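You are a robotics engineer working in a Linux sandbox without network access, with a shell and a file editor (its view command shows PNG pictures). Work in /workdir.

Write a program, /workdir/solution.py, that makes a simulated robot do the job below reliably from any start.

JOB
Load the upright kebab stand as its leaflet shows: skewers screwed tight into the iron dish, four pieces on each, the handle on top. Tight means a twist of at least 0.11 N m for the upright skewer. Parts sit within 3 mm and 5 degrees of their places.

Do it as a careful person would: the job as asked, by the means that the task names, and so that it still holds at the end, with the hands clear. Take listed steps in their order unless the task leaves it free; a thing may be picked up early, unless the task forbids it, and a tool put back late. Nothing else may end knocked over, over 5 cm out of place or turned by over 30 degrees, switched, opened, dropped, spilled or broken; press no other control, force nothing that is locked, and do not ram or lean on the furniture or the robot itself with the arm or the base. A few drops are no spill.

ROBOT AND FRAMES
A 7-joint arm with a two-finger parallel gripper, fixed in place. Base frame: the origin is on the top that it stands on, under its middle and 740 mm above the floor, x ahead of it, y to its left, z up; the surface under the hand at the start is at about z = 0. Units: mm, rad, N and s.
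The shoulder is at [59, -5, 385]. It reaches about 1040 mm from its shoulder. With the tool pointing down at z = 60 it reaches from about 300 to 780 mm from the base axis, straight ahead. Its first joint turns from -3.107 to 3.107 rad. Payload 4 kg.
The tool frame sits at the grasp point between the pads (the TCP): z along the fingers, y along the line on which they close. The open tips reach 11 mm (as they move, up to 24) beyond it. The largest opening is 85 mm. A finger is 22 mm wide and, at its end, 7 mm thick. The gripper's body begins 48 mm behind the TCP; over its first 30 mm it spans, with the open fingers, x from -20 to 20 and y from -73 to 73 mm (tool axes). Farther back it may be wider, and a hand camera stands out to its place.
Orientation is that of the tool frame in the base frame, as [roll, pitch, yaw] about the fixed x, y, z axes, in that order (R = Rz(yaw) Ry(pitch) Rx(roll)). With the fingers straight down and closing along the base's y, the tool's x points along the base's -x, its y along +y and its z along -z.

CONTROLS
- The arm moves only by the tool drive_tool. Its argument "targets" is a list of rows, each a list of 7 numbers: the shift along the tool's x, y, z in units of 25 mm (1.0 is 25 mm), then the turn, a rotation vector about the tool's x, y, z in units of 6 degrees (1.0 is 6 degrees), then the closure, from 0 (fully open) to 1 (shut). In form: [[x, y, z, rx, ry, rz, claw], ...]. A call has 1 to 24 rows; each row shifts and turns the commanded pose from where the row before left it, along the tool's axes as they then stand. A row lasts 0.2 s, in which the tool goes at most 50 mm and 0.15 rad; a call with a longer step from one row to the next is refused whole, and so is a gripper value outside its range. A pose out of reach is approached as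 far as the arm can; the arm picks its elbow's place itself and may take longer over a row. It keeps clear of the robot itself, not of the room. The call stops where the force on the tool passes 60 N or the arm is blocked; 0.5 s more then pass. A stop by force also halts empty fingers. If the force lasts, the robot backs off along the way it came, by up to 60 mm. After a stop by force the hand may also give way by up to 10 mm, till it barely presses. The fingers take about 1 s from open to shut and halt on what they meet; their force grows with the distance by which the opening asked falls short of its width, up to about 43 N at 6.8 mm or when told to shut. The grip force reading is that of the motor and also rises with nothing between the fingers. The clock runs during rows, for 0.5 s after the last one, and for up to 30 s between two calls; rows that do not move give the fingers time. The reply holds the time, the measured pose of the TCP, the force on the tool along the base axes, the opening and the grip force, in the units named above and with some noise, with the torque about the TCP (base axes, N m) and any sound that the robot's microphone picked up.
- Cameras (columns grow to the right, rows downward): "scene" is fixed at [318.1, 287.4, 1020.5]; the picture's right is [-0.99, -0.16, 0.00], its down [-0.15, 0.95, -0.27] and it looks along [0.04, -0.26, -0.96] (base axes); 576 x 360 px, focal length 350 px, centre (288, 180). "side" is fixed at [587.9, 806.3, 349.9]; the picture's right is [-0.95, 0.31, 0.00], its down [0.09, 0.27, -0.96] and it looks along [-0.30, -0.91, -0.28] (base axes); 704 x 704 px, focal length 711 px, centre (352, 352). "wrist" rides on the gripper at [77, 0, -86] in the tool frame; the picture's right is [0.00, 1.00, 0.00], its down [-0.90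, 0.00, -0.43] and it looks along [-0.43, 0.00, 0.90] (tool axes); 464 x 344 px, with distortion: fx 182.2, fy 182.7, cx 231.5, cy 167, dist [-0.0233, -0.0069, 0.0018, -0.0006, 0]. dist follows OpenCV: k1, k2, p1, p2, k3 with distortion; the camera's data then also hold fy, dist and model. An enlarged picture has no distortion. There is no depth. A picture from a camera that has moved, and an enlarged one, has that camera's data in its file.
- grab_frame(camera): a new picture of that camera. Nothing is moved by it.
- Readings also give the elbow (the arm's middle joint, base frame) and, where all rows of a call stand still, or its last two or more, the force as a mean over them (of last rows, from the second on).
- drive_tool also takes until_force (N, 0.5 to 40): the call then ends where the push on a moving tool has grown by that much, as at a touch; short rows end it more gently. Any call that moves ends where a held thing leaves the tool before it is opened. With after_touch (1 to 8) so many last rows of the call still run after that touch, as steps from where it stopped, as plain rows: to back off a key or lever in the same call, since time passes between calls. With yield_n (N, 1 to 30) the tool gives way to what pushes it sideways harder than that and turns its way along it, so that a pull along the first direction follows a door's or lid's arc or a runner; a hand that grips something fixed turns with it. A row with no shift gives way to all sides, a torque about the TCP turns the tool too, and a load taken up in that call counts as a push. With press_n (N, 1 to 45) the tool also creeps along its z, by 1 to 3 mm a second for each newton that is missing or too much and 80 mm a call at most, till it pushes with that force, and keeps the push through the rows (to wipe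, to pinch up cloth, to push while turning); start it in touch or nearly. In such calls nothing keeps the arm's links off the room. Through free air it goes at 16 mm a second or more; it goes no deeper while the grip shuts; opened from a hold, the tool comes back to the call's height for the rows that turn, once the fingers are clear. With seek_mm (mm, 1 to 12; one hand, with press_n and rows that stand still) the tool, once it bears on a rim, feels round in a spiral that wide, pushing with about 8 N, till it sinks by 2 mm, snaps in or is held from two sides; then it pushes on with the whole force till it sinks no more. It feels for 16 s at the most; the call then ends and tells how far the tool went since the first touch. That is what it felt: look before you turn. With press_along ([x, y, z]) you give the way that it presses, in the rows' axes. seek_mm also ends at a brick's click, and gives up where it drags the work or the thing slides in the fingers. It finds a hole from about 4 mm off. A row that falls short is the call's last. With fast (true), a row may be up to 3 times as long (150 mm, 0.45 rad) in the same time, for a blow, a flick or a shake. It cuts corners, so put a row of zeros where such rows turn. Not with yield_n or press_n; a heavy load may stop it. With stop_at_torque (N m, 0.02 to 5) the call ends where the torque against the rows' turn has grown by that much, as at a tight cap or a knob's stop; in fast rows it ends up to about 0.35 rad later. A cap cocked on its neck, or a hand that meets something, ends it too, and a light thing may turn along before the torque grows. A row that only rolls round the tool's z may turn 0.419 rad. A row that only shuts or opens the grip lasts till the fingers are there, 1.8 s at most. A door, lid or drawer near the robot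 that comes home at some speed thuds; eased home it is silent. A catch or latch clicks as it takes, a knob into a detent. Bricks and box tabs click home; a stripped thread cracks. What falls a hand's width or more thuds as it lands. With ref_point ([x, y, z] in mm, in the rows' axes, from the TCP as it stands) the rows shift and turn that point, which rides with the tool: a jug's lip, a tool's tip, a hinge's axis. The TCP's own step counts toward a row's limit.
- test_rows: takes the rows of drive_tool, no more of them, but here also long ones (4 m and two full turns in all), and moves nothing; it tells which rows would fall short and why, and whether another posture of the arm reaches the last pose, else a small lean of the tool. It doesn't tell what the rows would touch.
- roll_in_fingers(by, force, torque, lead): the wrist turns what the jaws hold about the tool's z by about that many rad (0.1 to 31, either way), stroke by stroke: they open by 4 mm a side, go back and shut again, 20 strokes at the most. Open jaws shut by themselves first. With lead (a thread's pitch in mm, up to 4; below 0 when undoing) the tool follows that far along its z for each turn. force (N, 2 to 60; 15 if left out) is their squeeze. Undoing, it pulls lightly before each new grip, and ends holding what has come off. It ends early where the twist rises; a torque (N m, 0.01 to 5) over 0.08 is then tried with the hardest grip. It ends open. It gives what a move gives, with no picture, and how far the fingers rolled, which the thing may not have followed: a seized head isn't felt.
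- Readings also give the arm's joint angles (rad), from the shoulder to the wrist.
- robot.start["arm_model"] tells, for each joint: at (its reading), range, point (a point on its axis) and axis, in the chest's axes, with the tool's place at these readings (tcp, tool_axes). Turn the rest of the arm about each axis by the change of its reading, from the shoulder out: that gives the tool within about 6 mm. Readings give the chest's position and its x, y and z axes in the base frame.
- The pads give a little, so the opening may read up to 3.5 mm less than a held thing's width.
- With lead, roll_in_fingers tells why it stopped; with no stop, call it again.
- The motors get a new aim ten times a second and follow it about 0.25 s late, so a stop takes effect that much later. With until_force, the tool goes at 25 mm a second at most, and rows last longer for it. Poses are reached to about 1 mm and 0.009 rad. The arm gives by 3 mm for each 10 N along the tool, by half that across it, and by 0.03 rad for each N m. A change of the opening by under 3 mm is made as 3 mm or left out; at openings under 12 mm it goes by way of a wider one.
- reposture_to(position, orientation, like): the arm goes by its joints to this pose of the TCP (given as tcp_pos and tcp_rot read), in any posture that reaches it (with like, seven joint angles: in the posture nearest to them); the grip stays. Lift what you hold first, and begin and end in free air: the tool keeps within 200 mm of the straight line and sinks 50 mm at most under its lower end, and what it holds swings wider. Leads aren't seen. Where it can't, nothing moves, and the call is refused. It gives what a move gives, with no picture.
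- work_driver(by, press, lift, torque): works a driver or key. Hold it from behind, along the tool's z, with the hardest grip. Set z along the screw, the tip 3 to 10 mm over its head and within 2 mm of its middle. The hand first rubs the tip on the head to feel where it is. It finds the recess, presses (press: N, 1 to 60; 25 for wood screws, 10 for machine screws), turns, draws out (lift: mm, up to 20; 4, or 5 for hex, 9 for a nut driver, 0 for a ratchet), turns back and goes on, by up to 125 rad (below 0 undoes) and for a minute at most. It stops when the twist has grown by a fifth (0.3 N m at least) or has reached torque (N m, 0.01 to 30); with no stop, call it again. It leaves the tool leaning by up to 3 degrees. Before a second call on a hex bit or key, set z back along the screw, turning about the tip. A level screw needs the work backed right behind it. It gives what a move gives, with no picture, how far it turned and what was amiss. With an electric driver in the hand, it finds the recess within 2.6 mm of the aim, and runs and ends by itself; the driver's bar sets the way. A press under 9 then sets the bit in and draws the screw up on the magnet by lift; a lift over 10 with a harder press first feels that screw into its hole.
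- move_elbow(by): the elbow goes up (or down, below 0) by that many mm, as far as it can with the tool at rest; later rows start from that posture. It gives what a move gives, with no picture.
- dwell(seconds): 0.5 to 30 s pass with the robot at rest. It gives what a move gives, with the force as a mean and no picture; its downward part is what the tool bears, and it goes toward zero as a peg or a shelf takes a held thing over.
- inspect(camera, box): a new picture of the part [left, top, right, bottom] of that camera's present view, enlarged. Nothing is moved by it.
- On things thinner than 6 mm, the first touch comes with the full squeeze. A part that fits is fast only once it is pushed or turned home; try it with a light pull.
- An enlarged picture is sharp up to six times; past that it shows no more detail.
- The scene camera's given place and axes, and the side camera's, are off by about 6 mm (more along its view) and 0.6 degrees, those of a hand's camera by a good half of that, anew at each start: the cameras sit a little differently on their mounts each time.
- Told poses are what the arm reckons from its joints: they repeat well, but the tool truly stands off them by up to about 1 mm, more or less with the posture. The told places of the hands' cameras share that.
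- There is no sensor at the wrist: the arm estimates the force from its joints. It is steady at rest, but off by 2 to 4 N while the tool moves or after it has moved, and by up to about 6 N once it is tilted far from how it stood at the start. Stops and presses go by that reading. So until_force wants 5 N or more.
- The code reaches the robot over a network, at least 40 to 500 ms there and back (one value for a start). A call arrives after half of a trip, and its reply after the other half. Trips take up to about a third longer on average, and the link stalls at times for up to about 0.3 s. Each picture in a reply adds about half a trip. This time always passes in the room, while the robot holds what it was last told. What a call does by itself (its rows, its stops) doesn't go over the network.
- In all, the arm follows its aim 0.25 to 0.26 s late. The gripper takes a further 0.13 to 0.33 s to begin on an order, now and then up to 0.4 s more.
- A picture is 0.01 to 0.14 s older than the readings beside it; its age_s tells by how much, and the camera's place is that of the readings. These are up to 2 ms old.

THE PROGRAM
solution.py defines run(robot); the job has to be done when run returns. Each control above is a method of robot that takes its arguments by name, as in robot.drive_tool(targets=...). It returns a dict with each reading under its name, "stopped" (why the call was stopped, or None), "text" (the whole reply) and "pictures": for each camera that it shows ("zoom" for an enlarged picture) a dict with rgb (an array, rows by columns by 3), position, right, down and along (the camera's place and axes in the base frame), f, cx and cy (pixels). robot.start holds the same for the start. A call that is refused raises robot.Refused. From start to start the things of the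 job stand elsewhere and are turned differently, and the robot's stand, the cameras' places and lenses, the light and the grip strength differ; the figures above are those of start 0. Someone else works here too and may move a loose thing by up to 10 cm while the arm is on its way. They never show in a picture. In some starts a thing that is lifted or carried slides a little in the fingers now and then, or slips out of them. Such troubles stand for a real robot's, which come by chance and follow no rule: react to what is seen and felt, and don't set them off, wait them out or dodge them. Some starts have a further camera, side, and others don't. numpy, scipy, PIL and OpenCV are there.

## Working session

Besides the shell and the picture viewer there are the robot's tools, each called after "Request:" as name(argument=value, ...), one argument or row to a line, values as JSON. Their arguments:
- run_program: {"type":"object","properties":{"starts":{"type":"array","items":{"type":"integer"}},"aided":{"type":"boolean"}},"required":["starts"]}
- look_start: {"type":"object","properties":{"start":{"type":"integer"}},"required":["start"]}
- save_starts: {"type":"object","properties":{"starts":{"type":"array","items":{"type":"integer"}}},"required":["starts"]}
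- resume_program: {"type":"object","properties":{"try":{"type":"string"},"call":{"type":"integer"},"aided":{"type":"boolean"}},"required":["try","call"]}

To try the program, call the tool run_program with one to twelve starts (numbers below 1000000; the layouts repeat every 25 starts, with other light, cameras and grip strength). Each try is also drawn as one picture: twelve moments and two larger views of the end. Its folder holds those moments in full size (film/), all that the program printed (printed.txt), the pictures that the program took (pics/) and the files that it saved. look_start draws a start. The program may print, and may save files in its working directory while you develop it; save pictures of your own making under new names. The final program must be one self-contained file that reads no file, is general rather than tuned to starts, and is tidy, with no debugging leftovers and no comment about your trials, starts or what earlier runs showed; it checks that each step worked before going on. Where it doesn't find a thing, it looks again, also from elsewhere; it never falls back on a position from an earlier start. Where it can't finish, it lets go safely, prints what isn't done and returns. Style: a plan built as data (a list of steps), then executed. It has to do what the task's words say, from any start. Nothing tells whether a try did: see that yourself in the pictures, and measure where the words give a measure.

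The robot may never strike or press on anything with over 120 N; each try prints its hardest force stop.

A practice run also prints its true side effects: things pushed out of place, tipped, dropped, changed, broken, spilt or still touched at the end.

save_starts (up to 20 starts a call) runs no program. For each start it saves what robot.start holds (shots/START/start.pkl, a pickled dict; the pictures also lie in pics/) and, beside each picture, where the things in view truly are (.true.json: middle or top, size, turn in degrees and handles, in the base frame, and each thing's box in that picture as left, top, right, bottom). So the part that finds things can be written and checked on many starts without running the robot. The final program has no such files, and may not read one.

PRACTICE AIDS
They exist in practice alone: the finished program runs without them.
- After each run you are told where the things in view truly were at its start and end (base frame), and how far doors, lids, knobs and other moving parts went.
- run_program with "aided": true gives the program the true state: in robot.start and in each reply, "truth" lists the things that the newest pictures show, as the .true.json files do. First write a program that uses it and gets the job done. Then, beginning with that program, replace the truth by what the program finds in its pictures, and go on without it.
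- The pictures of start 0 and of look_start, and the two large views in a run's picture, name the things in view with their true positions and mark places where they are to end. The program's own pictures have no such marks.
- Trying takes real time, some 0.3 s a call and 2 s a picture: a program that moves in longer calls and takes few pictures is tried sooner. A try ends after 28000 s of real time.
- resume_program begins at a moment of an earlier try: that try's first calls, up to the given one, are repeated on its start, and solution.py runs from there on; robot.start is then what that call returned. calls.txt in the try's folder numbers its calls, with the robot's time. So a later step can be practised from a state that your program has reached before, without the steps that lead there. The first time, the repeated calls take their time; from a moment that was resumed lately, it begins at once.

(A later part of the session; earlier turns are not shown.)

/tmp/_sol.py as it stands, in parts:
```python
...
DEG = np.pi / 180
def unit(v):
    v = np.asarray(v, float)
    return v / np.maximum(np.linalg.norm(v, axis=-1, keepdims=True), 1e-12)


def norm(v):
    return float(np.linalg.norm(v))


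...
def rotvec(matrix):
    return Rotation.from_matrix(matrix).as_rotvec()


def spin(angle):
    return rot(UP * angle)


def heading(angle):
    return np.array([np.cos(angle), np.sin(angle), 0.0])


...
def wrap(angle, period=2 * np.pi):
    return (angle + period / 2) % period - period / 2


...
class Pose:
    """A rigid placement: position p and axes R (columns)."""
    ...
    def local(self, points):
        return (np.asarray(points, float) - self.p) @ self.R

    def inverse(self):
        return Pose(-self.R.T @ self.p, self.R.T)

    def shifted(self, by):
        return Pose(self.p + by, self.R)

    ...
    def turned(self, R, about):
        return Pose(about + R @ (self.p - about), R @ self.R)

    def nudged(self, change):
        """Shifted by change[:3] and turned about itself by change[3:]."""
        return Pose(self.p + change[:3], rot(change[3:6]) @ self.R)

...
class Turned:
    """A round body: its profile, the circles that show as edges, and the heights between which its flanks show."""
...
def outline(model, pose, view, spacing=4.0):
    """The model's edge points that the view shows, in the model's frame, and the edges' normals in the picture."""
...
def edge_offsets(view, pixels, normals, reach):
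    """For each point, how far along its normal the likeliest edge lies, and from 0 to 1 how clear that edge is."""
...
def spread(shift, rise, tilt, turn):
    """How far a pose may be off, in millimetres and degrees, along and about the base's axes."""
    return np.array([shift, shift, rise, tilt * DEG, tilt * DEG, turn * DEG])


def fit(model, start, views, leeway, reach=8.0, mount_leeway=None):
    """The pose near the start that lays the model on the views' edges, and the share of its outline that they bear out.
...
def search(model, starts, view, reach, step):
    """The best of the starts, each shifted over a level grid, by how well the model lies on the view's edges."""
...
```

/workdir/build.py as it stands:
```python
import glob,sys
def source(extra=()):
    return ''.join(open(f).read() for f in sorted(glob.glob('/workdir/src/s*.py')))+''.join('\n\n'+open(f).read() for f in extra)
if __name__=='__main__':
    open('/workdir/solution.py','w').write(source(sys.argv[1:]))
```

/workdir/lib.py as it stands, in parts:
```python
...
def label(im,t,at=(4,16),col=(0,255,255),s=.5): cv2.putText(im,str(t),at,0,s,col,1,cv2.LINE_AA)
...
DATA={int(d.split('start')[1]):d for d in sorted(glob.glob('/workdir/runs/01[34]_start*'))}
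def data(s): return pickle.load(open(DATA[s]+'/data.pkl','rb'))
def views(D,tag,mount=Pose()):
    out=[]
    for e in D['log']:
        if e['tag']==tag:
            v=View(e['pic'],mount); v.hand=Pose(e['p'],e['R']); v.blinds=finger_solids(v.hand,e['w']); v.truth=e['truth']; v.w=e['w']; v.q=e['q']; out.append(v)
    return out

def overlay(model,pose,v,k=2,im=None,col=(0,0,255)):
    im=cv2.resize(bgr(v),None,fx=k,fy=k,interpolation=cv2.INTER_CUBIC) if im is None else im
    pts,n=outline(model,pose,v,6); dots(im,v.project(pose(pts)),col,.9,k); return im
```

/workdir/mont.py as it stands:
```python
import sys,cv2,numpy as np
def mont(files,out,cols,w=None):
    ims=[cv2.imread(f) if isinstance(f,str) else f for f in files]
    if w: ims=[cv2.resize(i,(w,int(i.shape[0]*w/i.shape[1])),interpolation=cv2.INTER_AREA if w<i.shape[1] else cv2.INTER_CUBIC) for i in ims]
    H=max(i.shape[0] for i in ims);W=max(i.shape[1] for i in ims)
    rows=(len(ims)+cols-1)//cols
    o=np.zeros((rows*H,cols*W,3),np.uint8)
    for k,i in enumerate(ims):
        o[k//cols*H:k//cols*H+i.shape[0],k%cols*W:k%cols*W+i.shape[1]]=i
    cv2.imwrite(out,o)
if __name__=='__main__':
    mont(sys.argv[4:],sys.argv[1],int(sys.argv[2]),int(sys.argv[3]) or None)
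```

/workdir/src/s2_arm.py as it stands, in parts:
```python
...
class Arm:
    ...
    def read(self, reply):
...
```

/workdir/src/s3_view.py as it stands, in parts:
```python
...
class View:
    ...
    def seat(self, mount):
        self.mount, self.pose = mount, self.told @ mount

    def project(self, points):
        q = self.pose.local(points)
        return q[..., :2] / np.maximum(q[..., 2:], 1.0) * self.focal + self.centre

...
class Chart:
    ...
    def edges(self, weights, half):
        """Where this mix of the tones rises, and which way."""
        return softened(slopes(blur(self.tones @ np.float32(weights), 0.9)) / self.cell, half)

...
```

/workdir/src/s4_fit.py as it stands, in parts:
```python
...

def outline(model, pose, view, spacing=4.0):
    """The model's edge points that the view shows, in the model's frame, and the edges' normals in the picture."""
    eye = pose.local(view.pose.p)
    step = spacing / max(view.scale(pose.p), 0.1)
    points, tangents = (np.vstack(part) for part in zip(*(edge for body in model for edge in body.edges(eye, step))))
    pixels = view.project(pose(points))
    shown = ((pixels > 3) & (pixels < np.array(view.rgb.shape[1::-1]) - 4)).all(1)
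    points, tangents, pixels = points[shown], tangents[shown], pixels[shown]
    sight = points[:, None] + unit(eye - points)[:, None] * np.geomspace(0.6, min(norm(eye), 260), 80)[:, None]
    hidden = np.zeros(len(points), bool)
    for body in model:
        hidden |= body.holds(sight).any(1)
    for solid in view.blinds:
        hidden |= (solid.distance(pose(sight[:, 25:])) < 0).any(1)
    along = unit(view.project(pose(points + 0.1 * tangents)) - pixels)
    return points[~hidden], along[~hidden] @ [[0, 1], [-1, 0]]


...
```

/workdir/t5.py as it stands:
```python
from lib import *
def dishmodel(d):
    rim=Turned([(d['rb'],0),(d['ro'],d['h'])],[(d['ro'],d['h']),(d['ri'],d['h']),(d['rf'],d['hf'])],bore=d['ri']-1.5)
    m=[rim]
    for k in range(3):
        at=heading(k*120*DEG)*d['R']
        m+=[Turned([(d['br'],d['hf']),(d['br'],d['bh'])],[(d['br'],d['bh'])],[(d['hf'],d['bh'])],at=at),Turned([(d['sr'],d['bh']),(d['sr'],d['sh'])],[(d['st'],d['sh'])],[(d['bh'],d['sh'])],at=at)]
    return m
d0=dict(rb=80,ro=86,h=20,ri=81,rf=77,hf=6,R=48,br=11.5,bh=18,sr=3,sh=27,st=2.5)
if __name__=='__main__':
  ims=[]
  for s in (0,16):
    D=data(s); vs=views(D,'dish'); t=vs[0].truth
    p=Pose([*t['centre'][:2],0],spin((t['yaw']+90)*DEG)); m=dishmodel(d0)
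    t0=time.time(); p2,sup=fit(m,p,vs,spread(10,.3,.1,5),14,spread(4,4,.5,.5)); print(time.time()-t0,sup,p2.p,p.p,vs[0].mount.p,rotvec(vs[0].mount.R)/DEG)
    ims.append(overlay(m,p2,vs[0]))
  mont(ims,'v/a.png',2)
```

View /workdir/v/a.png

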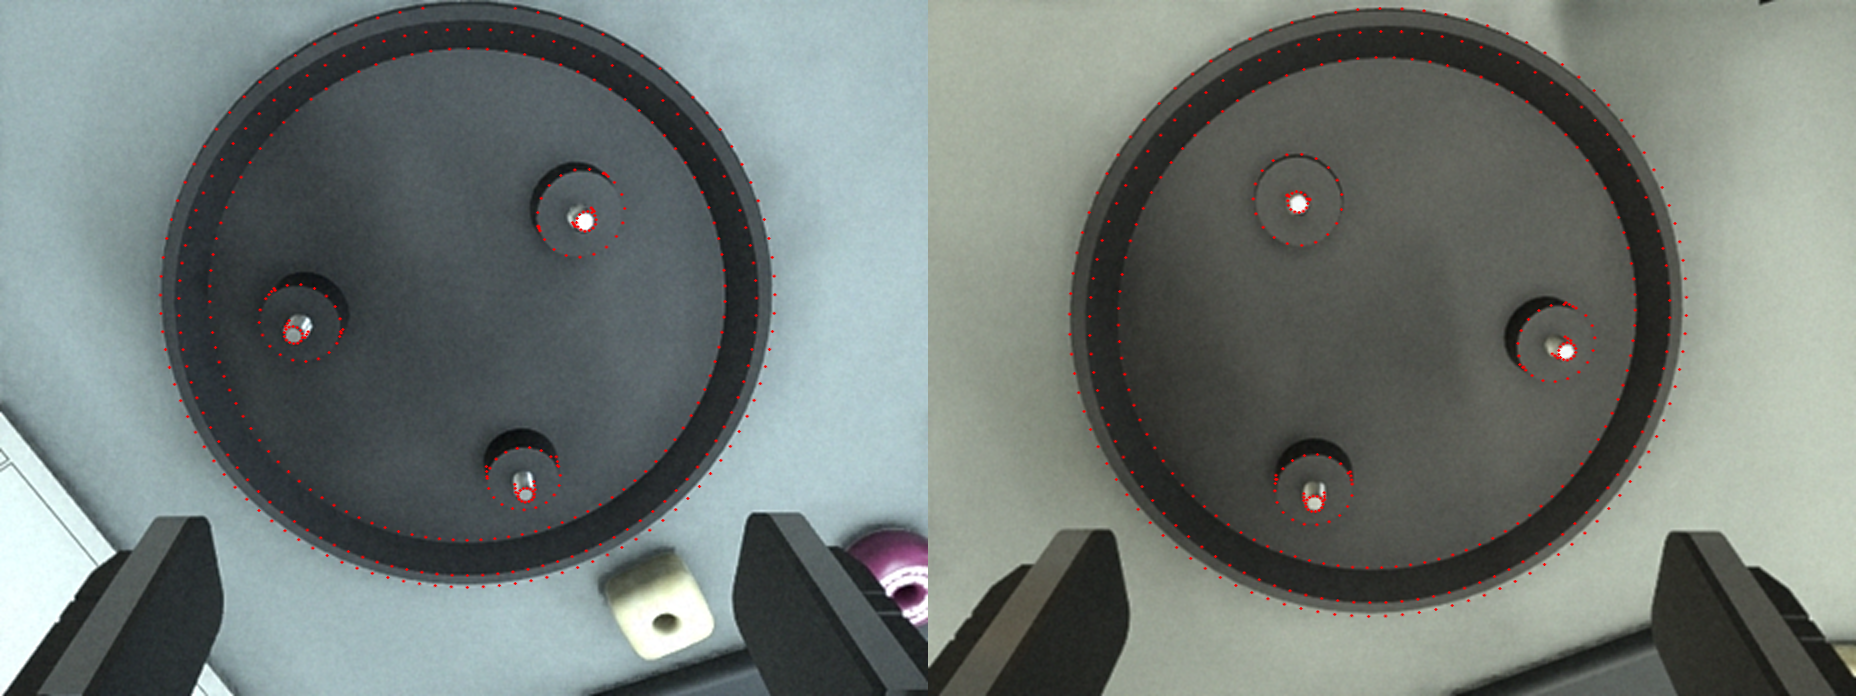

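```bash
cd /workdir && cat > dims.py <<'E'
from lib import *
def raw(model,eye):
    e=[x for b in model for x in b.edges(eye,1e-3)]
    return np.vstack([x[0] for x in e]),np.concatenate([np.full(len(x[0]),i) for i,x in enumerate(e)])
def joint(build,d,free,sets,leeway,mleeway=None,widths=(5,4,3,2,2,2),report=True):
    """sets: list of dict(pose,views). refines dims d[free]"""
    d=dict(d); n=6 if mleeway is None else 12; lw=leeway if mleeway is None else np.r_[leeway,mleeway]
    for S in sets: S.setdefault('c',np.zeros(n)); S.setdefault('m0',S['views'][0].mount)
    for w in widths:
        N=len(free)+n*len(sets); A=np.zeros((N,N)); b=np.zeros(N); allr=[]
        for i in range(len(free)): A[i,i]+=1
        for k,S in enumerate(sets):
            def place(c):
                if mleeway is not None:
                    for v in S['views']: v.seat(S['m0'].nudged(c[6:]))
                return S['pose'].nudged(c)
            idx=np.r_[np.arange(len(free)),len(free)+k*n+np.arange(n)]
            for v in S['views']:
                pose=place(S['c']); m=build(d); eye=pose.local(v.pose.p)
                pts,nor=outline(m,pose,v,1e-3); full,gid=raw(m,eye)
                if len(pts)<10: continue
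                sel=np.abs(full[None]-pts[:,None]).sum(-1).argmin(1)
                off,cl=edge_offsets(v,v.project(pose(pts)),nor,w)
                f=lambda P,q:(v.project(P(q))*nor).sum(1)
                now=f(pose,pts); J=[]
                for key in free:
                    q=raw(build({**d,key:d[key]+1e-3}),eye)[0]
                    J.append((f(pose,q[sel])-now)/1e-3 if len(q)==len(full) else 0*now)
                for st in np.diag(lw): J.append((f(place(S['c']+1e-3*st),pts)-now)/1e-3)
                place(S['c']); J=np.array(J).T; W=.1*cl/(1+(off/(.3*w))**2)
                A[np.ix_(idx,idx)]+=J.T*W@J; b[idx]+=J.T*W@off; allr.append((off,cl,gid[sel]))
            j=idx[len(free):]; A[j,j]+=1; b[j]-=S['c']/lw
        x=np.linalg.solve(A,b)
        for i,key in enumerate(free): d[key]+=x[i]
        for k,S in enumerate(sets): S['c']=S['c']+x[len(free)+k*n:][:n]*lw
    off,cl,g=(np.concatenate(z) for z in zip(*allr))
    if report: print({k:round(float(v),2) for k,v in d.items()},'support',np.mean(cl*(abs(off)<1)).round(2),'mad',np.median(abs(off[cl>.5])).round(2))
    return d
E
cat > t6.py <<'E'
from dims import *
from t5 import dishmodel,d0
sets=[]
for s in DATA:
    D=data(s); vs=views(D,'dish'); t=vs[0].truth
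    p=Pose([*t['centre'][:2],0],spin((t['yaw']+90)*DEG))
    p2,sup=fit(dishmodel(d0),p,vs,spread(10,.3,.1,5),14,spread(4,4,.5,.5))
    sets.append(dict(pose=p2,views=vs,t=p,s=s,c=np.r_[np.zeros(6),vs[0].mount.p,rotvec(vs[0].mount.R)],m0=Pose()))
free=[k for k in d0 if k not in('rb','R')]
d=joint(dishmodel,{**d0,'ri':82.5},free,sets,spread(10,.1,.05,5),spread(4,4,.5,.5),(6,5,4,3,3,2,2,2))
for S in sets:
    p=S['pose'].nudged(S['c']); print(S['s'],p.p-S['t'].p,round(wrap(p.yaw-S['t'].yaw)/DEG,2),S['c'][6:9],S['c'][9:]/DEG)
pickle.dump({S['s']:(S['c'][6:]) for S in sets},open('mounts.pkl','wb'))
E
time python3 t6.py
```

```text
{'rb': 80.0, 'ro': 87.11, 'h': 17.03, 'ri': 83.27, 'rf': 77.24, 'hf': 7.0, 'R': 48.0, 'br': 11.03, 'bh': 17.11, 'sr': 2.36, 'sh': 26.92, 'st': 1.98} support 0.75 mad 0.42
0 [ 0.31 -0.85  0.  ] -0.06 [-2.02  0.64  0.05] [-0.43  0.12  0.02]
1 [-0.08 -0.79  0.04] 0.44 [2.44 2.3  5.82] [ 0.23 -0.09 -0.15]
102 [ 0.52 -0.11 -0.03] 0.02 [-3.42 -1.56 -7.44] [-0.38  0.13  0.11]
110 [0.9  0.24 0.  ] 0.01 [ 1.14 -1.13 -0.77] [ 0.   -0.04  0.  ]
122 [-0.3  -0.42 -0.01] 0.07 [-3.45 -1.35 -3.57] [-0.4  -0.1   0.08]
16 [-0.61 -0.52  0.02] -0.28 [ 0.72 -0.68  3.23] [ 0.01 -0.31 -0.13]
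3 [ 1.36 -0.22  0.01] -0.65 [-2.05 -0.38 -0.37] [-0.07 -0.28 -0.12]
7 [-0.3  -0.06 -0.07] -0.26 [-0.73  5.78 -9.4 ] [0.32 0.12 0.11]
9 [ 1.99 -0.78 -0.01] -0.39 [ 1.93  3.3  -1.18] [-0.16 -0.23 -0.16]
real	0m53.039s
user	0m51.080s
sys	0m2.058s
```

```bash
cd /workdir && cat > t6.py <<'E'
from dims import *
from t5 import dishmodel
d0={'rb': 80.0, 'ro': 87.11, 'h': 17.03, 'ri': 83.27, 'rf': 77.24, 'hf': 7.0, 'R': 48.0, 'br': 11.03, 'bh': 17.11, 'sr': 2.36, 'sh': 26.92, 'st': 1.98}
M=pickle.load(open('mounts.pkl','rb'))
for s in (0,9,7):
    D=data(s); mount=Pose().nudged(M[s]); vs=views(D,'dish',mount); t=vs[0].truth
    p=Pose([*t['centre'][:2],0],spin((t['yaw']+90)*DEG))
    print(s)
    for v in vs:
        q,sup=fit(dishmodel(d0),p,[v],spread(10,3,1,5),8)
        pts,n=outline(dishmodel(d0),q,v); off,cl=edge_offsets(v,v.project(q(pts)),n,2.)
        oh=v.hand.inverse()@v.told
        print('  ',q.p-p.p,rotvec(q.R@p.R.T)/DEG,round(sup,2),np.median(abs(off[cl>.5])).round(2),'f',round(v.focal),v.centre,'onhand',oh.p,rotvec(oh.R@(vs[0].hand.inverse()@vs[0].told).R.T)/DEG)
E
time python3 t6.py
```

```text
0
   [ 0.2  -1.06  0.4 ] [ 0.13 -0.17 -0.07] 0.85 0.13 f 359 [232.1 200.6] onhand [ 76.88  -0.63 -86.25] [0. 0. 0.]
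   [ 0.18 -0.94  0.24] [ 0.16 -0.02 -0.09] 0.88 0.1 f 359 [232.1 202.6] onhand [ 77.18  -0.23 -86.3 ] [0.01 0.1  0.01]
   [ 0.36 -0.81 -0.04] [ 0.07  0.12 -0.12] 0.88 0.12 f 359 [230.  201.7] onhand [ 77.01   0.22 -86.1 ] [-0.04  0.17  0.03]
   [ 0.17 -0.73  0.28] [-0.11  0.04 -0.12] 0.86 0.15 f 359 [230.  201.7] onhand [ 76.45   0.09 -86.23] [-0.07  0.07 -0.04]
   [ 0.41 -0.85 -2.13] [ 0.07  0.13 -0.06] 0.91 0.13 f 552 [231.1 295. ] onhand [ 76.51   0.2  -86.15] [-0.04  0.1   0.01]
   [ 0.26 -0.42 -2.16] [ 0.02 -0.04 -0.07] 0.92 0.12 f 552 [231.1 295. ] onhand [ 77.27  -0.26 -86.2 ] [-0.06  0.13 -0.04]
9
   [ 1.93 -0.7   0.33] [ 0.01 -0.07 -0.33] 0.83 0.12 f 358 [231.  197.5] onhand [ 76.47  -0.34 -86.77] [0. 0. 0.]
   [ 1.99 -0.87 -0.04] [ 0.07 -0.12 -0.42] 0.86 0.11 f 359 [230.  201.7] onhand [ 76.88  -0.5  -86.4 ] [0.04 0.13 0.04]
   [ 2.3  -0.6   0.28] [ 0.04 -0.08 -0.41] 0.82 0.13 f 361 [231.1 200.8] onhand [ 77.52  -0.22 -86.55] [-0.06  0.04  0.06]
   [ 2.12 -0.75  0.18] [-0.09 -0.08 -0.39] 0.81 0.12 f 359 [230.  202.7] onhand [ 76.94   0.6  -86.4 ] [-0.03  0.01  0.04]
   [ 1.72 -0.89 -1.69] [ 0.15 -0.06 -0.36] 0.9 0.13 f 552 [231.1 296.7] onhand [ 77.03   0.55 -86.4 ] [ 0.    0.05 -0.  ]
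   [ 1.83 -0.57 -1.9 ] [-0.15 -0.07 -0.35] 0.89 0.15 f 552 [231.1 296.7] onhand [ 76.98  -0.37 -86.53] [ 0.02  0.08 -0.08]
7
   [-0.55  0.12  0.34] [ 0.07 -0.07 -0.23] 0.86 0.11 f 361 [226.9 198.6] onhand [ 79.19   0.4  -85.61] [0. 0. 0.]
   [-0.43 -0.22  0.  ] [-0.08 -0.02 -0.22] 0.89 0.09 f 359 [230.  197.6] onhand [ 78.31   0.68 -85.46] [0.03 0.22 0.05]
   [-0.17  0.18  0.12] [-0.09 -0.09 -0.26] 0.86 0.11 f 361 [231.1 196.7] onhand [ 78.22  -0.45 -85.64] [-0.22  0.17  0.05]
   [-0.26  0.05  0.35] [-0.11 -0.12 -0.24] 0.85 0.13 f 360 [232.1 196.5] onhand [ 78.72  -0.37 -85.76] [-0.16  0.11  0.02]
   [-0.07 -0.49 -1.92] [ 0.1  -0.15 -0.27] 0.9 0.12 f 560 [231.2 293.6] onhand [ 78.75  -0.48 -85.34] [-0.15  0.    0.04]
   [-0.21 -0.04 -2.2 ] [-0.22  0.   -0.24] 0.91 0.13 f 556 [229.6 292.7] onhand [ 78.34   0.3  -85.36] [-0.05  0.24 -0.01]
real	0m3.335s
user	0m3.441s
sys	0m0.080s
```

```bash
cd /workdir && cat > t6.py <<'E'
from dims import *
from t5 import dishmodel
d0={'rb': 80.0, 'ro': 87.11, 'h': 17.03, 'ri': 83.27, 'rf': 77.24, 'hf': 7.0, 'R': 48.0, 'br': 11.03, 'bh': 17.11, 'sr': 2.36, 'sh': 26.92, 'st': 1.98}
for k in ('ro','ri','rf','R','br'): d0[k]*=.985
mode=sys.argv[1]; sets=[]
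for s in DATA:
    D=data(s); vs=views(D,'dish'); t=vs[0].truth
    oh=[v.hand.inverse()@v.told for v in vs[:4]]; oh=Pose(np.mean([o.p for o in oh],0),Rotation.from_matrix([o.R for o in oh]).mean().as_matrix())
    diff=np.mean([v.told.p-(v.hand@oh).p for v in vs[:4]],0); dr=np.mean([rotvec(v.told.R@(v.hand@oh).R.T) for v in vs[:4]],0)/DEG
    if mode=='tcp':
        for v in vs: v.told=v.hand@oh; v.seat(Pose())
    p=Pose([*t['centre'][:2],0],spin((t['yaw']+90)*DEG))
    p2,sup=fit(dishmodel(d0),p,vs,spread(10,.3,.1,5),14,spread(4,4,.5,.5))
    sets.append(dict(pose=p2,views=vs,t=p,s=s,c=np.r_[np.zeros(6),vs[0].mount.p,rotvec(vs[0].mount.R)],m0=Pose(),diff=diff,dr=dr))
free=[k for k in d0 if k not in('rb',)]
d=joint(dishmodel,d0,free,sets,spread(10,.1,.05,5),spread(4,4,.5,.5),(4,3,2,2,2))
for S in sets:
    p=S['pose'].nudged(S['c']); print(S['s'],p.p-S['t'].p,round(wrap(p.yaw-S['t'].yaw)/DEG,2),S['c'][6:9],S['c'][9:]/DEG,S['diff'],S['dr'])
if mode!='tcp': pickle.dump({S['s']:(S['c'][6:]) for S in sets},open('mounts.pkl','wb'))
E
export OMP_NUM_THREADS=1; python3 t6.py told > /tmp/o1 & python3 t6.py tcp > /tmp/o2; wait; cat /tmp/o1 /tmp/o2
```

```text
{'rb': 80.0, 'ro': 85.71, 'h': 16.88, 'ri': 81.88, 'rf': 75.94, 'hf': 7.18, 'R': 46.99, 'br': 10.84, 'bh': 17.77, 'sr': 2.07, 'sh': 27.33, 'st': 1.94} support 0.8 mad 0.28
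0 [ 0.3  -0.79  0.01] -0.05 [-2.09  1.12  3.85] [-0.26  0.15 -0.01] [ 0.25 -0.32 -0.  ] [ 0.01 -0.07 -0.  ]
1 [-0.09 -0.8   0.05] 0.46 [2.39 2.64 9.55] [ 0.38 -0.08 -0.14] [-0.25 -0.42  0.  ] [ 0. -0.  0.]
102 [ 0.5  -0.08 -0.02] 0.05 [-3.32 -0.98 -3.47] [-0.2   0.12  0.09] [0.29 0.45 0.  ] [-0.03  0.04 -0.  ]
110 [1.   0.35 0.01] 0.04 [1.09 0.12 3.46] [ 0.32 -0.04  0.01] [ 0.41 -0.12 -0.  ] [ 0.09 -0.08 -0.  ]
122 [-0.31 -0.45  0.  ] 0.07 [-3.41 -0.7   0.3 ] [-0.2  -0.1   0.08] [-0.26  0.3   0.  ] [-0.11 -0.   -0.  ]
16 [-0.63 -0.57  0.06] -0.38 [ 0.82 -0.16  6.97] [ 0.18 -0.35 -0.04] [-0.54 -0.04  0.04] [-0.03  0.06  0.01]
3 [ 1.34 -0.21  0.02] -0.64 [-1.92  0.09  3.38] [ 0.08 -0.3  -0.14] [0.37 0.48 0.  ] [ 0.02 -0.01  0.  ]
7 [-0.26 -0.12 -0.08] -0.28 [-0.57  6.3  -5.38] [0.51 0.07 0.13] [-0.47  0.36 -0.  ] [-0.09 -0.08  0.  ]
9 [ 1.92 -0.75 -0.  ] -0.37 [1.85 3.78 2.67] [ 0.02 -0.21 -0.16] [ 0.53 -0.05 -0.  ] [-0.05 -0.02 -0.  ]
{'rb': 80.0, 'ro': 85.82, 'h': 16.99, 'ri': 81.99, 'rf': 76.03, 'hf': 7.29, 'R': 47.05, 'br': 10.86, 'bh': 17.88, 'sr': 2.09, 'sh': 27.43, 'st': 1.95} support 0.8 mad 0.32
0 [-0.14 -0.49  0.01] -0.04 [-2.57  1.5   3.52] [-0.18  0.28  0.01] [ 0.25 -0.32 -0.  ] [ 0.01 -0.07 -0.  ]
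1 [ 0.18 -0.32  0.04] 0.47 [1.81 2.59 9.24] [ 0.35  0.07 -0.07] [-0.25 -0.42  0.  ] [ 0. -0.  0.]
102 [ 0.34 -0.58 -0.03] 0.06 [-3.44 -1.13 -3.84] [-0.26  0.16  0.08] [0.29 0.45 0.  ] [-0.03  0.04 -0.  ]
110 [ 0.05 -0.3   0.03] 0.1 [ 0.45 -1.93  2.75] [-0.13  0.13  0.14] [ 0.41 -0.12 -0.  ] [ 0.09 -0.08 -0.  ]
122 [-0.08 -0.24  0.02] 0.11 [-3.73 -0.97 -0.16] [-0.31 -0.02  0.05] [-0.26  0.3   0.  ] [-0.11 -0.   -0.  ]
16 [ 0.18 -0.43  0.04] -0.28 [ 0.51 -0.06  6.58] [ 0.18 -0.24 -0.14] [-0.54 -0.04  0.04] [-0.03  0.06  0.01]
3 [ 0.94 -0.84  0.02] -0.69 [-2.3   0.91  2.99] [ 0.28 -0.19 -0.05] [0.37 0.48 0.  ] [ 0.02 -0.01  0.  ]
7 [-0.1   0.06 -0.04] -0.4 [-0.32  6.19 -5.83] [0.46 0.   0.23] [-0.47  0.36 -0.  ] [-0.09 -0.08  0.  ]
9 [ 1.35 -0.57  0.01] -0.49 [1.67 4.07 2.29] [ 0.08 -0.17 -0.08] [ 0.53 -0.05 -0.  ] [-0.05 -0.02 -0.  ]
```

```bash
cd /workdir && cat > t7.py <<'E'
from lib import *
for s in (0,7):
    D=data(s); vs=views(D,'dish')
    oh=[v.hand.inverse()@v.told for v in vs[:4]]; oh=Pose(np.mean([o.p for o in oh],0),Rotation.from_matrix([o.R for o in oh]).mean().as_matrix())
    for v in views(D,'vantage')+views(D,'piece')[:12]+views(D,'handle'):
        print(v.hand.p.round(),v.q[[0,6]],v.told.p-(v.hand@oh).p,rotvec(v.told.R@(v.hand@oh).R.T)/DEG)
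    print(D['start']['pictures']['wrist']['position'],D['start']['pictures']['wrist']['right'])
E
python3 t7.py
```

```text
[ 405. -202.  380.] [-0.51  0.02] [ 0.28 -0.78 -0.09] [-0.01  0.04  0.  ]
[437. 136. 379.] [-0.01 -0.05] [ 0.39 -0.46  0.28] [-0.04 -0.05  0.02]
[ 126. -393.  378.] [-0.89  0.09] [ 0.34 -0.09  0.16] [-0.01 -0.    0.08]
[558. -50.  79.] [ 0.24 -1.2 ] [ 0.42 -0.02  0.18] [ 0.   -0.02  0.14]
[571. -52.  80.] [-0.01  0.17] [ 0.02 -0.91  0.01] [ 0.01 -0.04 -0.02]
[570. -51.  80.] [-0.3   1.74] [ 0.43 -0.17  0.01] [-0.03 -0.06  0.03]
[410. -18.  76.] [-0.2   1.56] [ 0.9  -0.52  0.4 ] [ 0.05  0.03 -0.01]
[410. -18.  74.] [0.04 0.43] [ 0.22 -0.81  0.03] [-0.   -0.05  0.01]
[410. -18.  74.] [ 0.36 -0.98] [ 0.17 -0.35  0.08] [0.08 0.05 0.07]
[653. -26.  74.] [ 0.33 -1.55] [0.12 0.54 0.13] [ 0.07 -0.03  0.09]
[654. -26.  75.] [0.12 0.27] [-0.23 -0.34  0.29] [-0.05 -0.12  0.06]
[654. -25.  76.] [-0.13  1.96] [ 0.79 -0.17  0.27] [ 0.03 -0.09 -0.04]
[490.  43.  90.] [-0.01  1.86] [ 0.47 -0.5   0.17] [ 0.08 -0.09 -0.02]
[490.  44.  90.] [0.33 0.48] [ 0.16 -0.46  0.18] [-0.06 -0.02  0.06]
[490.  43.  90.] [ 0.64 -1.18] [ 0.03 -0.27  0.03] [ 0.08 -0.    0.04]
[ 110. -330.   96.] [-1.11  0.12] [-0.03  0.04 -0.07] [-0.02 -0.01  0.01]
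[ 113. -358.   91.] [-1.27  1.  ] [ 0.06 -0.38  0.07] [-0.03 -0.06 -0.02]
[ 394.9 -239.9  420.7] [0. 1. 0.]
[  65. -400.  380.] [-1.76 -0.02] [-0.33  0.35 -0.06] [-0.11 -0.06 -0.04]
[ 371. -253.  380.] [-1.32 -0.12] [-1.04  0.38  0.19] [-0.18 -0.19  0.02]
[-243. -263.  380.] [-2.2   0.03] [-0.25  0.61  0.05] [-0.15 -0.05  0.07]
[ 186. -451.   79.] [-1.01 -1.55] [-0.82  0.19  0.03] [-0.15 -0.07  0.06]
[ 186. -453.   79.] [-1.33 -0.07] [-0.93  0.53 -0.17] [-0.1  -0.08 -0.04]
[ 186. -452.   79.] [-1.65  1.46] [-0.51  0.44  0.07] [-0.12 -0.07  0.05]
[ 323. -410.   74.] [-1.37  1.44] [-1.24  0.44  0.07] [-0.1  -0.16  0.01]
[ 322. -411.   74.] [-1.07 -0.12] [-0.4   0.33 -0.02] [-0.14 -0.11  0.05]
[ 323. -409.   74.] [-0.74 -1.61] [-0.55  0.05  0.28] [-0.13 -0.11  0.09]
[ 555. -426.   90.] [-0.53 -1.84] [-0.86  0.37  0.13] [-0.12 -0.13 -0.  ]
[ 556. -427.   91.] [-0.71  0.02] [-1.24  0.94  0.24] [-0.08 -0.15  0.  ]
[ 555. -427.   91.] [-0.87  1.86] [-0.55  0.36 -0.12] [-0.06 -0.08 -0.  ]
[ 658. -400.   80.] [-0.74  1.86] [-0.92  0.15  0.41] [-0.04 -0.13 -0.  ]
[ 658. -400.   80.] [-0.6  -0.02] [-0.39  0.56 -0.28] [-0.15 -0.07  0.01]
[ 659. -400.   80.] [-0.45 -1.87] [-0.32 -0.   -0.1 ] [-0.09  0.04  0.07]
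[ -13. -268.   96.] [-1.61 -0.5 ] [0.08 0.62 0.42] [-0.14 -0.02  0.06]
[ -17. -282.  115.] [-1.89  0.72] [-0.3   0.45  0.52] [-0.19 -0.16  0.05]
[ -12.1 -525.6  365.5] [ 0.  1. -0.]
```

```bash
cd /workdir && cat > t8.py <<'E'
from dims import *
M=pickle.load(open('mounts.pkl','rb'))
def skewer(d):
    return [Turned([(d['nr'],0),(d['nr'],d['nh'])],[(d['nt'],d['nh'])],[(0,d['nh'])]),
      Turned([(d['rr'],d['nh']),(d['rr'],d['sh']),(d['pr'],d['sh']+.01),(d['pr'],d['ch']),(0,d['ch']+2)],[(d['sr'],d['sh']),(d['cr'],d['ch'])],[(d['nh'],d['sh']),(d['sh']+.1,d['ch'])])]
ds=dict(nr=13.7,nt=13.0,nh=16,rr=3.4,sr=3.3,sh=112,pr=2,cr=2,ch=130)
def handle(d):
    m=[Turned([(d['kr']-1,d['kl']),(d['kr'],d['kl']+5),(d['kr'],d['kh']-4),(d['kr']-4,d['kh'])],[],[(d['kl']+5,d['kh']-4)])]
    for k in range(3):
        m.append(Turned([(d['er'],0),(d['er'],d['eh'])],[(d['er'],d['eh']),(d['hr'],d['eh'])],bore=d['hr']-.2,at=heading(k*120*DEG)*d['R']))
    return m
dh=dict(kr=13,kl=8,kh=32,er=8.2,eh=7,hr=2.65,R=47)
if __name__=='__main__':
  sets=[];hs=[];ims=[]
  for s in DATA:
    D=data(s); mount=Pose().nudged(M[s])
    a,b,c=(views(D,t,mount) for t in ('skewer','nut','tip'))
    for i in (0,2):
        if len(a)<4: continue
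        t=a[i].truth; p=Pose([*t['centre'][:2],14]); vs=a[i:i+2]+b[i:i+2]+c[i:i+2]
        q=search(skewer(ds),[p.shifted([11,-7,0])],a[i],20,1.); 
        p2,sup=fit(skewer(ds),q,vs[:2],spread(3,.5,.3,.01),6); p2,sup=fit(skewer(ds),p2,vs,spread(3,.5,.3,.01),6); print(s,q.p-p.p,p2.p-p.p,round(sup,2),end=' | ')
        sets.append(dict(pose=p2,views=vs))
    vs=views(D,'handle',mount); t=vs[0].truth; p=Pose([*t['centre'][:2],0],spin((t['yaw']+90)*DEG))
    p2,sup=fit(handle(dh),p,vs,spread(3,.5,.3,3),8); print(p2.p-p.p,round(wrap(p2.yaw-p.yaw)/DEG,1),round(sup,2)); hs.append(dict(pose=p2,views=vs))
  d=joint(skewer,ds,list(ds),sets,spread(3,.2,.2,.01),None,(6,4,3,2,2))
  d2=joint(handle,dh,['kr','er','eh','hr','R'],hs,spread(3,.2,.1,3),None,(6,4,3,2,2))
  for S in (sets[0],sets[9]):
    ims+=[overlay(skewer(d),S['pose'].nudged(S['c']),S['views'][i]) for i in (2,5)]
  ims+=[overlay(handle(d2),S['pose'].nudged(S['c']),S['views'][0]) for S in hs[:2]]
  mont(ims,'v/a.png',3,640)
E
time python3 t8.py
```

```text
0 [0. 1. 0.] [ 0.42 -0.2   0.49] 0.84 | 0 [0. 0. 0.] [-0.19 -0.49  0.26] 0.79 | [0.64 1.28 0.13] 0.2 0.26
1 [0. 0. 0.] [-0.28 -0.16 -0.19] 0.66 | 1 [-1.  0.  0.] [-0.68 -0.24  0.95] 0.79 | [-1.42 -0.15  0.1 ] 0.1 0.15
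102 [0. 0. 0.] [ 0.12 -0.08 -0.07] 0.79 | 102 [1. 0. 0.] [0.65 0.23 0.79] 0.82 | [-1.36  0.04  0.24] -0.5 0.22
110 [-1.  1.  0.] [0.57 0.35 1.64] 0.86 | 110 [-1.  0.  0.] [-0.16 -0.5   0.74] 0.84 | [-1.13 -0.12  0.01] -2.3 0.14
122 [-1.  0.  0.] [-0.73 -0.21  0.1 ] 0.78 | 122 [-1.  0.  0.] [-0.05 -0.56  0.33] 0.83 | [-0.67 -1.07  0.01] -1.0 0.11
16 [0. 0. 0.] [-0.62 -0.58  0.45] 0.85 | 16 [0. 0. 0.] [-1.09 -0.59  0.7 ] 0.86 | [-0.39  2.08  0.18] 0.0 0.23
3 [0. 0. 0.] [ 1.   -0.44 -0.09] 0.66 | 3 [0. 1. 0.] [1.18 0.32 0.59] 0.73 | [ 0.15 -1.52 -0.01] -0.7 0.13
7 [0. 0. 0.] [-0.   -0.03  0.07] 0.76 | 7 [0. 1. 0.] [-0.05  0.03  0.28] 0.79 | [0.96 0.95 0.19] 0.4 0.2
9 [1. 0. 0.] [ 1.24 -0.45  0.17] 0.75 | 9 [1. 0. 0.] [ 1.24 -0.47  0.17] 0.79 | [-0.84 -0.84  0.09] -0.0 0.19
{'nr': 12.94, 'nt': 13.05, 'nh': 15.76, 'rr': 3.48, 'sr': 3.24, 'sh': 113.39, 'pr': 2.01, 'cr': 2.01, 'ch': 130.16} support 0.77 mad 0.36
{'kr': 12.82, 'kl': 8.0, 'kh': 32.0, 'er': 8.17, 'eh': 7.59, 'hr': 2.62, 'R': 46.99} support 0.2 mad 0.82
real	0m23.029s
user	0m22.687s
sys	0m0.535s
```

View /workdir/v/a.png

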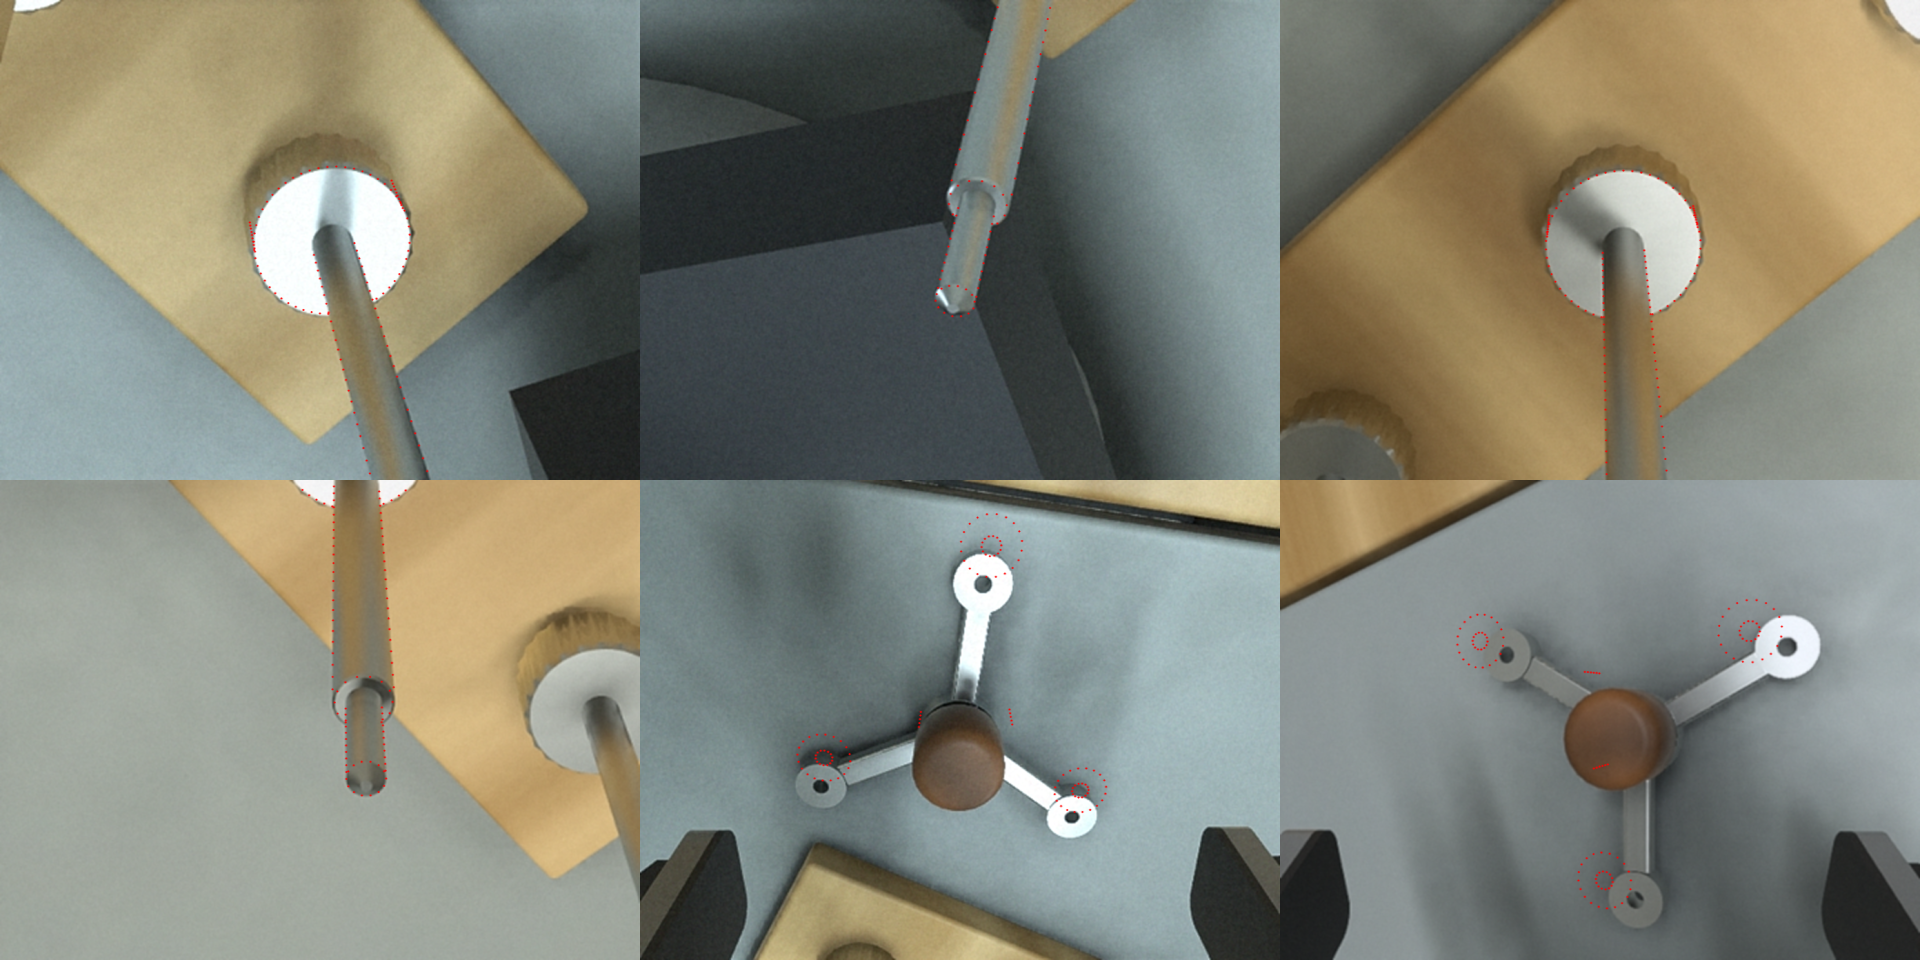

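```bash
cd /workdir && python3 - <<'E'
p='src/s4_fit.py'; s=open(p).read()
s=s.replace('''def outline(model''','''class Ridge:
    """A straight edge."""

    def __init__(self, start, end):
        self.start, self.end = np.array(start, float), np.array(end, float)

    def holds(self, points):
        return np.zeros(points.shape[:-1], bool)

    def edges(self, eye, spacing):
        points = np.linspace(self.start, self.end, int(np.clip(norm(self.end - self.start) / spacing, 3, 16)))
        yield points, np.tile(unit(self.end - self.start), (len(points), 1))


def outline(model''')
open(p,'w').write(s)
E
cat > t9.py <<'E'
from dims import *
M=pickle.load(open('mounts.pkl','rb'))
def handle(d):
    m=[Turned([(11,0),(11,9),(13,12),(13,27),(10,32)])]
    for k in range(3):
        R=spin(k*120*DEG)
        m.append(Turned([(d['er'],0),(d['er'],d['eh'])],[(d['er'],d['eh']),(d['hr'],d['eh'])],bore=d['hr']-.2,at=R@[d['R'],0,0]))
        m+=[Ridge(R@[16,y*d['aw'],d['ah']],R@[37,y*d['aw'],d['ah']]) for y in (-1,1)]
    return m
dh=dict(er=8.2,eh=7,hr=2.65,R=47,aw=3.5,ah=6.5)
hs=[];ims=[]
for s in DATA:
    D=data(s); mount=Pose().nudged(M[s])
    vs=views(D,'handle',mount); t=vs[0].truth; p=Pose([*t['centre'][:2],0],spin((t['yaw']+90)*DEG))
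    t0=time.time(); q=search(handle(dh),[p.turned(spin(a*DEG),p.p) for a in range(-59,60,3)],vs[0],26,2.); t0=time.time()-t0
    p2,sup=fit(handle(dh),q,vs,spread(3,.5,.3,3),8); print(s,p.local(p2.p),round(wrap(p2.yaw-p.yaw,120*DEG)/DEG,1),round(sup,2),round(t0,1)); hs.append(dict(pose=p2,views=vs))
d2=joint(handle,dh,list(dh),hs,spread(3,.2,.1,3),None,(6,4,3,2,2))
mont([overlay(handle(d2),S['pose'].nudged(S['c']),S['views'][1]) for S in hs[:3]],'v/a.png',3,640)
ims=[]
for s in (0,102,110,3):
    vs=views(data(s),'piece')
    for i in range(0,len(vs),3):
        if vs[i].truth['tilt']>5 or (s==0 and i<12):
            for v in vs[i:i+3]:
                im=bgr(v)[:,58:-58].copy(); label(im,f"{s} {v.truth['tilt']}",s=.9,at=(4,26)); ims.append(im)
print(len(ims)); mont(ims,'v/b.png',9,210)
E
python3 t9.py
```

```text
0 [-11.7   -0.01   0.17] 0.3 0.82 0.5
1 [-11.9   -0.86   0.38] 0.1 0.82 0.5
102 [-11.53   0.42   0.83] -0.2 0.77 0.4
110 [-12.6   -0.66   1.15] 0.6 0.53 0.4
122 [-12.67   0.63   0.4 ] 0.4 0.83 0.5
16 [-12.07  -0.28   0.36] -0.6 0.71 0.4
3 [-12.15   0.42   0.76] -0.7 0.73 0.5
7 [-11.83  -0.38   0.37] -0.3 0.61 0.4
9 [-11.48  -1.7    0.24] -0.2 0.82 0.4
{'er': 8.03, 'eh': 7.8, 'hr': 2.34, 'R': 46.94, 'aw': 3.43, 'ah': 6.47} support 0.89 mad 0.25
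36
```

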